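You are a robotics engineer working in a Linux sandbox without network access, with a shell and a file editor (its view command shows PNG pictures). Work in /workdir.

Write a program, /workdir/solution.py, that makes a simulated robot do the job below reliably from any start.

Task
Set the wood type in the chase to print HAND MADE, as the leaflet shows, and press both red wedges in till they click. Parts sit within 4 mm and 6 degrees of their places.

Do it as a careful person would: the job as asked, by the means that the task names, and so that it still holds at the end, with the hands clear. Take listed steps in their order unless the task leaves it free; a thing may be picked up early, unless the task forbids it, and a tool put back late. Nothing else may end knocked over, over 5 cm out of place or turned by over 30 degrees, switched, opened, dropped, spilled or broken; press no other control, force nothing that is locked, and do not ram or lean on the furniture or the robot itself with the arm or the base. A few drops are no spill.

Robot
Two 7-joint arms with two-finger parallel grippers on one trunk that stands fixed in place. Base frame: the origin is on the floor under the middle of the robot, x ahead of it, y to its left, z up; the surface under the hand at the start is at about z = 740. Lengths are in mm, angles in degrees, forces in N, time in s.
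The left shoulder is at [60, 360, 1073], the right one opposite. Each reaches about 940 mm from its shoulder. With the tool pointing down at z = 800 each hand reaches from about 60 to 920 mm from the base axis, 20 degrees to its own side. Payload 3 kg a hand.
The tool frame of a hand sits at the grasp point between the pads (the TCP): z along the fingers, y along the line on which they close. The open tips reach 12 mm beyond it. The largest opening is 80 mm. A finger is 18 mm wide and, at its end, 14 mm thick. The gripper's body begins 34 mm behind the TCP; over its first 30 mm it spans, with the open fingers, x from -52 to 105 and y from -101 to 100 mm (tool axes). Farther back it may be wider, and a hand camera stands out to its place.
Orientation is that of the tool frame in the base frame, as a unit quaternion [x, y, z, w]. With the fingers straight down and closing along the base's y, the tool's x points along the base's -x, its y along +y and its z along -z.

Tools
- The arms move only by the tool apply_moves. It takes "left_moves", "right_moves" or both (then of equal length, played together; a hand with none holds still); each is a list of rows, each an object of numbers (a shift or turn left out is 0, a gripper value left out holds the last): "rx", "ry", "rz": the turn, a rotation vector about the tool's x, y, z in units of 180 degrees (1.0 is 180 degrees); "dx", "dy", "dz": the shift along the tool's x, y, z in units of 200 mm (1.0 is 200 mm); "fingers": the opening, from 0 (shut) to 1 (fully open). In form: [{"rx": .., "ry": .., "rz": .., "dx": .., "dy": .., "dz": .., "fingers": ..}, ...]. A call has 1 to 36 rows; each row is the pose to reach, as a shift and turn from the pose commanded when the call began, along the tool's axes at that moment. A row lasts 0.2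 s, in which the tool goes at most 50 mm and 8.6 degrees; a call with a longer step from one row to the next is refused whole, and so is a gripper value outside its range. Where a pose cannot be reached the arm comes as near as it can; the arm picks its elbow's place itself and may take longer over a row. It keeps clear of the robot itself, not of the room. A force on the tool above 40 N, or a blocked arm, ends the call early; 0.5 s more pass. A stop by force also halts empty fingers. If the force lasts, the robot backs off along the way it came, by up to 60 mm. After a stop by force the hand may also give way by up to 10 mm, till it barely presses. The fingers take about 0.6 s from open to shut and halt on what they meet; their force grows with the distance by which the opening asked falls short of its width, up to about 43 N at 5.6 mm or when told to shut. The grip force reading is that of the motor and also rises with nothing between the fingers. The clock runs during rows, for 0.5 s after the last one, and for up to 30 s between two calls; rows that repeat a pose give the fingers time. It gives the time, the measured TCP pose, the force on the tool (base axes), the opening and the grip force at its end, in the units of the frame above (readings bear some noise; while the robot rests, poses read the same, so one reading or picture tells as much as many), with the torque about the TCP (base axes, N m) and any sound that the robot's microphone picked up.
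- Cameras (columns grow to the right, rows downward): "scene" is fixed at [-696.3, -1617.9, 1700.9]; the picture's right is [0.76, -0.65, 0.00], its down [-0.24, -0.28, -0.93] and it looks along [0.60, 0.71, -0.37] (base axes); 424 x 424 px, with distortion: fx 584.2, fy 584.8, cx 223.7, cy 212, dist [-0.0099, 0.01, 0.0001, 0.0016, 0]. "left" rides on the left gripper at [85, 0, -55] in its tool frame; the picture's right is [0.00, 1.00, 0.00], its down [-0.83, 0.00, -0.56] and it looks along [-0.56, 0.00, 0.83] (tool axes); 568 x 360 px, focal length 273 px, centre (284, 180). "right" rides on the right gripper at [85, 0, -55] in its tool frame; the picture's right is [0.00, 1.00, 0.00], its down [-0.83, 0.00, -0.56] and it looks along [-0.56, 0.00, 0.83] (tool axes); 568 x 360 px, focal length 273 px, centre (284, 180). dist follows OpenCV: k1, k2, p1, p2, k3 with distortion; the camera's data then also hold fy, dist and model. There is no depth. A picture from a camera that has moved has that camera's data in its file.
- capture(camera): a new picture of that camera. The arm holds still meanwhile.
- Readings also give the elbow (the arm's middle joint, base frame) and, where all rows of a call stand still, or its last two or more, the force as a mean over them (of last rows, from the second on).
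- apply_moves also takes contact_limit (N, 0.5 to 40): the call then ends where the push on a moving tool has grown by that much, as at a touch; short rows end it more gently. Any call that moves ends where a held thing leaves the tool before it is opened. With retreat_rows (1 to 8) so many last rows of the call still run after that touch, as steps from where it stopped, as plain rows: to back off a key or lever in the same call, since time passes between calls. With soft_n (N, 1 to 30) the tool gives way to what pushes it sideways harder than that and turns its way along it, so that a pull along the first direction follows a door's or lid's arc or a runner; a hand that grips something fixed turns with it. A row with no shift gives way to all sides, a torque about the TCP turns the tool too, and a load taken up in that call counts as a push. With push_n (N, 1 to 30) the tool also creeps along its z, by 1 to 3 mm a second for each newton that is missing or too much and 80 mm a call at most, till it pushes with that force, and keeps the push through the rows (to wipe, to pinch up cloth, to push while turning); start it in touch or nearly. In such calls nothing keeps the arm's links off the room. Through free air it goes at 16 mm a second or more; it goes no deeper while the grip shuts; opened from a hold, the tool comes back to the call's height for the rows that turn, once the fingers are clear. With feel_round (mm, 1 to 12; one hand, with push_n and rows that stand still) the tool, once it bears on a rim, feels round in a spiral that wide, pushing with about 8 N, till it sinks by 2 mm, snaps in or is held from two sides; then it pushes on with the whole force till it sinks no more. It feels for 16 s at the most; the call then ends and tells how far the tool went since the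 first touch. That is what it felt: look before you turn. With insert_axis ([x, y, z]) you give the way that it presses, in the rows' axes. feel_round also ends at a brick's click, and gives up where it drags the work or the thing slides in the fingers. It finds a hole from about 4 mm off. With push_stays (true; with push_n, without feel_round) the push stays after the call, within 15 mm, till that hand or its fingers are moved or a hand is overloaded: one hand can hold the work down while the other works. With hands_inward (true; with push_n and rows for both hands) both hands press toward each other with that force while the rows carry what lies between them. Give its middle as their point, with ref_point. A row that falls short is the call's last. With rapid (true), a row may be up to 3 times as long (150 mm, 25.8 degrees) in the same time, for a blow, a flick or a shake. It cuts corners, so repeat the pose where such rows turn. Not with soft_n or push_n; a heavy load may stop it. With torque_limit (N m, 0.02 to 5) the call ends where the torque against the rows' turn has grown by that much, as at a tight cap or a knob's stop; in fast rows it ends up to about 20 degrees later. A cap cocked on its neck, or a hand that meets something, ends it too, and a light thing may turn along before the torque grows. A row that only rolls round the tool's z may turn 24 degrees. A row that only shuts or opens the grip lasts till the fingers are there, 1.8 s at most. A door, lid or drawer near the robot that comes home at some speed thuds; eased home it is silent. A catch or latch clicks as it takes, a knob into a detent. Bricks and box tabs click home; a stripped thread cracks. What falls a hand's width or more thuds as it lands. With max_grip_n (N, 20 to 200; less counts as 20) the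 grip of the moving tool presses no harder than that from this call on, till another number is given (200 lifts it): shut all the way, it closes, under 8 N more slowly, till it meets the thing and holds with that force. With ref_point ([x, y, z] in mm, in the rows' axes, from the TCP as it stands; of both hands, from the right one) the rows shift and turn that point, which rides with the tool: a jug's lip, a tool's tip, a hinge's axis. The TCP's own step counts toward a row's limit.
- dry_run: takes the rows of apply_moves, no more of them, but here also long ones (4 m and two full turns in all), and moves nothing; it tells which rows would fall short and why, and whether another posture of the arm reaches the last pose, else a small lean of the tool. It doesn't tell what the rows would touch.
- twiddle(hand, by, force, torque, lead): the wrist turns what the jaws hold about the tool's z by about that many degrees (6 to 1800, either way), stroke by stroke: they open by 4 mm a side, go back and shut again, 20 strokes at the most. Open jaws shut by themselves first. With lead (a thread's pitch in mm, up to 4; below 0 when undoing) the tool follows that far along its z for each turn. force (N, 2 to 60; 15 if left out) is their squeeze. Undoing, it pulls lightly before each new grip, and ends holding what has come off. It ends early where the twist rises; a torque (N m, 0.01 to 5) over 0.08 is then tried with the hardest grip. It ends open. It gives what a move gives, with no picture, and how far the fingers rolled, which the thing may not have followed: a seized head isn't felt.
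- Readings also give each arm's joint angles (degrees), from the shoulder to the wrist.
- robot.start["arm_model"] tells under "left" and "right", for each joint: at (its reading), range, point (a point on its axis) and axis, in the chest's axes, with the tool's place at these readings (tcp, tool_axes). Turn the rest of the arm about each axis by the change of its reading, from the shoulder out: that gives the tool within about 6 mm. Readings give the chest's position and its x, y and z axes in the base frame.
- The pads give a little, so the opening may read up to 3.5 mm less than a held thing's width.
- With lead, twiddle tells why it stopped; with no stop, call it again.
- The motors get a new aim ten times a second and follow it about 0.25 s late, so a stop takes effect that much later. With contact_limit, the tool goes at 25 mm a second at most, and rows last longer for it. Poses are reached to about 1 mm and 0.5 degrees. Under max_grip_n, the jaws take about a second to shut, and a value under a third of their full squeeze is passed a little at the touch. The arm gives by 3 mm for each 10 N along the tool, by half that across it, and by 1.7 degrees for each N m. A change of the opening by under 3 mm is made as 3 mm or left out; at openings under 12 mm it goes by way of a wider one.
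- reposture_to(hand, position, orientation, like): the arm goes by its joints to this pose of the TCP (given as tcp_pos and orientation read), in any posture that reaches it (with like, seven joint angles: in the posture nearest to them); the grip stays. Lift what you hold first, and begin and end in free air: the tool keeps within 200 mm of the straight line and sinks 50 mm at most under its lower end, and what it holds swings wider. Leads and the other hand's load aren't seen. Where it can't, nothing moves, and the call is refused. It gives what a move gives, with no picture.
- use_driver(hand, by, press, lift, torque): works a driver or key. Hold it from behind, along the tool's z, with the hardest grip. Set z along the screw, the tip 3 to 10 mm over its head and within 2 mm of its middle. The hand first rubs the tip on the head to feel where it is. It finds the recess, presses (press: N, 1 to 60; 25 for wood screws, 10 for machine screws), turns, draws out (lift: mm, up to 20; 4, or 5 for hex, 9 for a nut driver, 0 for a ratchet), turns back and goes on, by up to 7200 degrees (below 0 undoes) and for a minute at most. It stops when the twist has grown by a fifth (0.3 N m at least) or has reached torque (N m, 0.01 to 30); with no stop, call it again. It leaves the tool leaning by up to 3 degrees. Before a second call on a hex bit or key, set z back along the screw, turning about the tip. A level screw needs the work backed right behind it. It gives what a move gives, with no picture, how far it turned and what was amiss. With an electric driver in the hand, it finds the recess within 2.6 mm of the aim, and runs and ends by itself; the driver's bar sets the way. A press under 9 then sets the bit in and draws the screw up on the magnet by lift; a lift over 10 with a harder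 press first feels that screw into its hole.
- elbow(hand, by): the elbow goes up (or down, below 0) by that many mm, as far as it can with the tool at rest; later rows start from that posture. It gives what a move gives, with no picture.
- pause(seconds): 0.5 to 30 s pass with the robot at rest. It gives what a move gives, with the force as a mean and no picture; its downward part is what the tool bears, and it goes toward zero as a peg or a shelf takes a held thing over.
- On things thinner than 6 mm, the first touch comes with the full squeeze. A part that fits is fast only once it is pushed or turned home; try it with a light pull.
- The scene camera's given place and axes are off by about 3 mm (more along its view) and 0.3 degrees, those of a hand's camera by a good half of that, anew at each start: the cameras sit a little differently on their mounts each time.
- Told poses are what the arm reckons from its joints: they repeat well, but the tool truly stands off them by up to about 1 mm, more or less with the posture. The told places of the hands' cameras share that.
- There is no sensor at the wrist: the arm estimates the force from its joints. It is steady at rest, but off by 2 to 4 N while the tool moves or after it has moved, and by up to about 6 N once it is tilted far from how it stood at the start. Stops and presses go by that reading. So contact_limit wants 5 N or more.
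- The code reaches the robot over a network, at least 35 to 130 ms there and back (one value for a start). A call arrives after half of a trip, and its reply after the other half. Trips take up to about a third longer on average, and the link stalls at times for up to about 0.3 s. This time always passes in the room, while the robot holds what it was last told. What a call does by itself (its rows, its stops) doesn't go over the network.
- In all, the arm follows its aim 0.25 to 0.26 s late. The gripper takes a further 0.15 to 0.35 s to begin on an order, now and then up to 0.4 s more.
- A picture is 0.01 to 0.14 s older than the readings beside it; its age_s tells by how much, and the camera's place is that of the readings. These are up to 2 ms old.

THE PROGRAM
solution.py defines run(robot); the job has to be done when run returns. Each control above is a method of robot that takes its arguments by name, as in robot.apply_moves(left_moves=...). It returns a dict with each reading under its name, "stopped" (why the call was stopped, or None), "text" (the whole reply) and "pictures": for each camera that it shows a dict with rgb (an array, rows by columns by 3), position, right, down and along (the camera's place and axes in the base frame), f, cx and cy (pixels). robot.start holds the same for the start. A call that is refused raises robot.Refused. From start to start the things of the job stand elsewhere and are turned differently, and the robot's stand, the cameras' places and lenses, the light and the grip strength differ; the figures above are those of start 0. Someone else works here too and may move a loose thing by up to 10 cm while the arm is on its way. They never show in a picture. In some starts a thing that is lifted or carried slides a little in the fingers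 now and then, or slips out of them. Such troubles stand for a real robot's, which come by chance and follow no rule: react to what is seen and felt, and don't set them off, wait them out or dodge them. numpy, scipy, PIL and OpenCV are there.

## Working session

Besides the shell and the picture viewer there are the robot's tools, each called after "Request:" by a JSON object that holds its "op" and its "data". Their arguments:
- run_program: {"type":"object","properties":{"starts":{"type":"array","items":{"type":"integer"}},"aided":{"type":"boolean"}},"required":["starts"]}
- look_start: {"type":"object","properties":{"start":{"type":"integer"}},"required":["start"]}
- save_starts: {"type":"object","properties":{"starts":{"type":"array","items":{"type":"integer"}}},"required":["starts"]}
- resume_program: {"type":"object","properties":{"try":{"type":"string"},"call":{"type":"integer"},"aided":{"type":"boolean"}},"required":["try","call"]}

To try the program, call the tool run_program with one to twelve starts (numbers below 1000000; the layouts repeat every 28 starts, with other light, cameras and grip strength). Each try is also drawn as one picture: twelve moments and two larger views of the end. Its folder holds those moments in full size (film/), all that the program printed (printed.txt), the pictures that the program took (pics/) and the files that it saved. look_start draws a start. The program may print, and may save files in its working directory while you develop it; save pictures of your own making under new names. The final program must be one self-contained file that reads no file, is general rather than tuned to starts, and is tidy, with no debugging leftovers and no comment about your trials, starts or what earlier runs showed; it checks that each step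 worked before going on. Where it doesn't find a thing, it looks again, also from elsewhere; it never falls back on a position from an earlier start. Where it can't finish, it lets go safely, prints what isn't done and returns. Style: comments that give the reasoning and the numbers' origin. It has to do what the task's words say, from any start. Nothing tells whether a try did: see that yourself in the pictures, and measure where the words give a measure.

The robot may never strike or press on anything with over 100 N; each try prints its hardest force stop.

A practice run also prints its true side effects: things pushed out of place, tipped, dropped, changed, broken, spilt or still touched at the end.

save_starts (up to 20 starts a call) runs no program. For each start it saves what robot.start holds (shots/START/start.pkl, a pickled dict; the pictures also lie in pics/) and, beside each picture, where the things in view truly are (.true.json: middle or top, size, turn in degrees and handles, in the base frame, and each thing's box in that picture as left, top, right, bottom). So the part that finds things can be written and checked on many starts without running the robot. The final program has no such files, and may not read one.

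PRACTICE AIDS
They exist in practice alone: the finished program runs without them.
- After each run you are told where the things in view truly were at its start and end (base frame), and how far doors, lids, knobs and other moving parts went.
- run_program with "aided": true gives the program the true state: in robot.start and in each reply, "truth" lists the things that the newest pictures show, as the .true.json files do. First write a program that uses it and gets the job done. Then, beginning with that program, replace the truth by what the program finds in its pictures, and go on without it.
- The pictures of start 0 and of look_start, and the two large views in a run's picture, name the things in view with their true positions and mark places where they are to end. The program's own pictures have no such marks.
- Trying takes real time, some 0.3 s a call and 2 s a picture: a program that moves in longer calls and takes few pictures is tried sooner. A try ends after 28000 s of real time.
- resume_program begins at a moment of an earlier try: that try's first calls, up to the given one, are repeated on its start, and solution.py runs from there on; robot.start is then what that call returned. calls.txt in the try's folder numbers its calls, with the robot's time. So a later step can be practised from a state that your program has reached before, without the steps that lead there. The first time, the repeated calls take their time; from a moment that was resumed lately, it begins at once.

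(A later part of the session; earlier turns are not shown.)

View /workdir/dev/m.png

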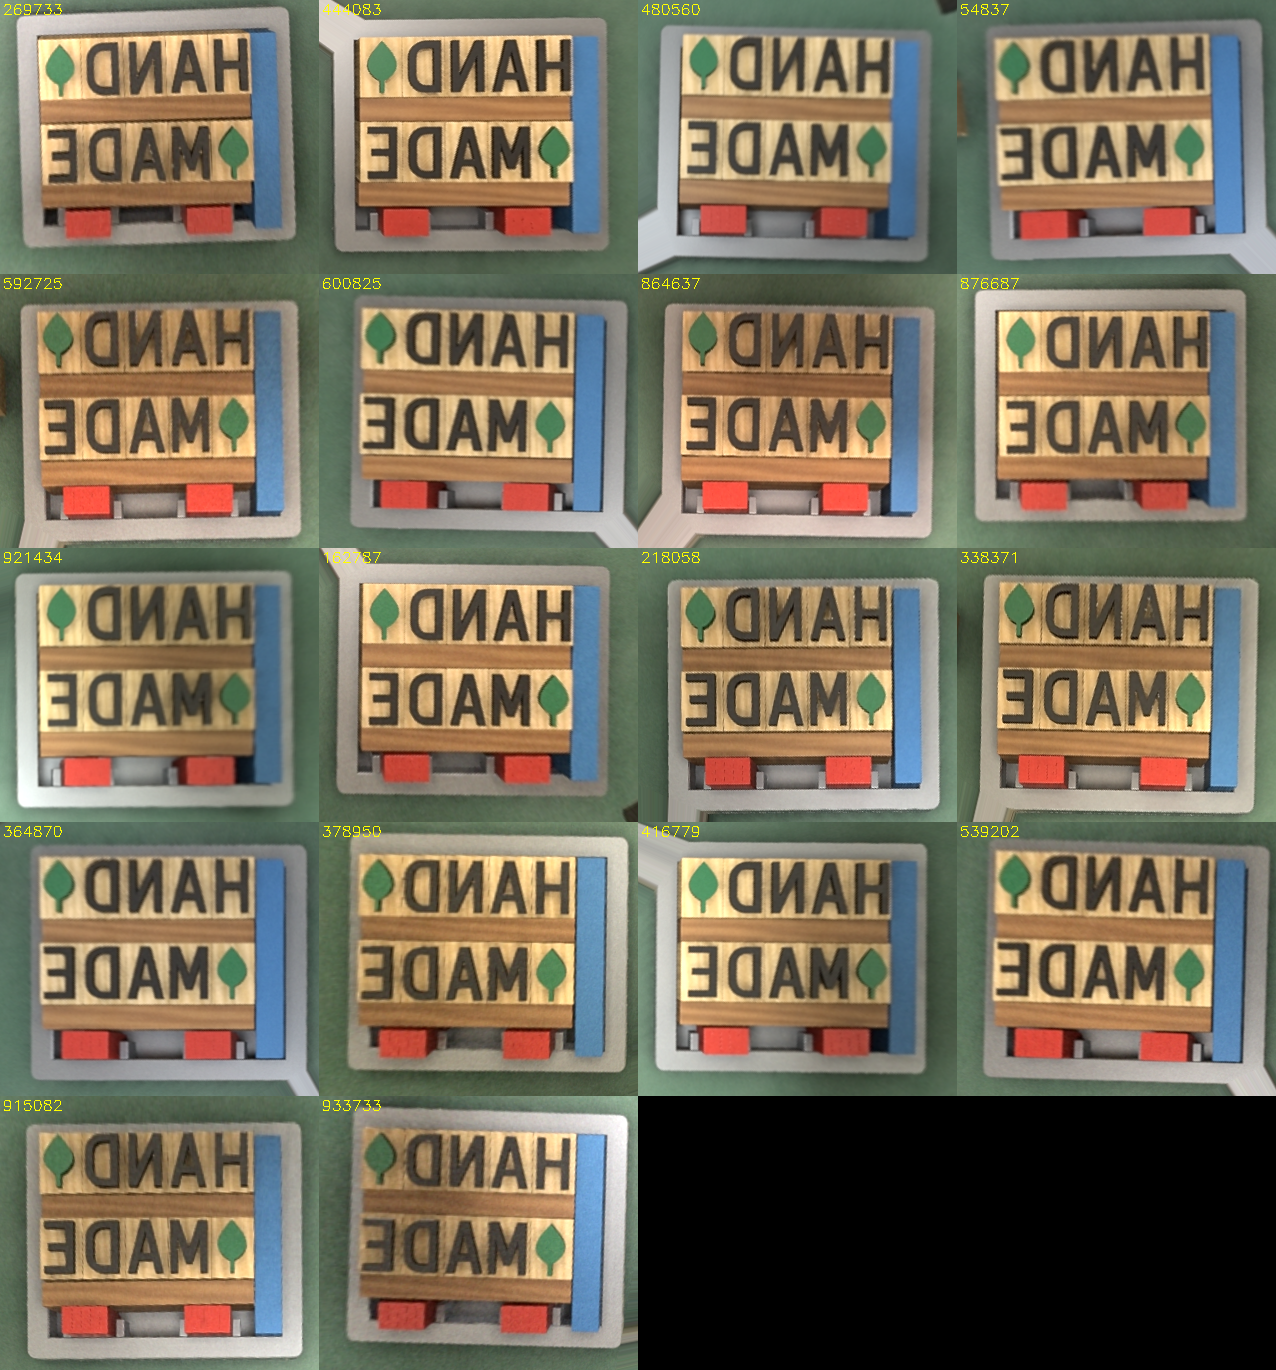

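```bash
cd /workdir; python3 -m py_compile solution.py && echo compiled; grep -nE "^(import|from) " solution.py; echo "--- file access / truth / debug"; grep -nE "open\(|imwrite|imread|np\.load|np\.save|pickle|truth|DEBUG|debug|TODO" solution.py; echo "--- trial talk"; grep -niE "\b(trial|start [0-9]|earlier run|practice|tried on)\b" solution.py; echo "--- prints"; grep -n "print(" solution.py; echo '--- run folder'; ls runs/036_start539202 | head; tail -n 12 runs/036_start539202/calls.txt | cut -c1-220; grep -n -i "click" solution.py | cut -c1-170
```

```text
compiled
6:import itertools
8:import cv2
9:import numpy as np
10:from scipy.spatial import ConvexHull
11:from scipy.spatial.transform import Rotation
--- file access / truth / debug
973:    def in_the_open(self, part):
984:                 if view.sample(table, view.project(part.T[None, None, :3, 3])) == 1 and self.in_the_open(part)]
988:                      if share_of(view, top_face(old), 'table') < 0.6 and self.in_the_open(old)]
1603:        if self.bench.in_the_open(part) and part.settle() and part.T[2, 2] > 0.9:
--- trial talk
--- prints
1699:                print('Trouble with the %s: %s' % (slot.name, trouble))
1726:                print('While clearing the hands:', trouble)
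1736:        print('Both wedges have clicked.', verdict)
1739:        print('Not done: %s (%s: %s).' % (', '.join(undone), undone[0], trouble))
--- run folder
calls.txt
film
film.png
pics
printed.txt
solution.py
307 473.9 s capture
308 475.4 s apply_moves
309 476.7 s apply_moves
310 478.2 s apply_moves
311 479.9 s apply_moves
312 481.9 s apply_moves
313 483.1 s apply_moves
314 483.1 s capture
315 485.4 s apply_moves
316 485.4 s capture
317 487.9 s apply_moves
318 490.3 s reposture_to
796:        self.clicks = 0
806:        self.clicks += any(word in str(reply.get('heard')) for word in ('snap', 'click'))
1554:    def clicked(self):
1555:        """Whether the next wedge has been heard to click."""
1556:        return sum(arm.clicks for arm in self.arms) > sum(part.kind == 'wedge' for part in self.bench.set)
1559:        """Push down on a wedge till it clicks.  Push fits take 30 N at most."""
1561:            if not self.clicked():
1566:        if slot.name == 'wedge' and not self.clicked():   # it may have slid in the fingers; press on its top
1570:            if not self.clicked():
1572:                raise Trouble('it does not click')
1736:        print('Both wedges have clicked.', verdict)
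```

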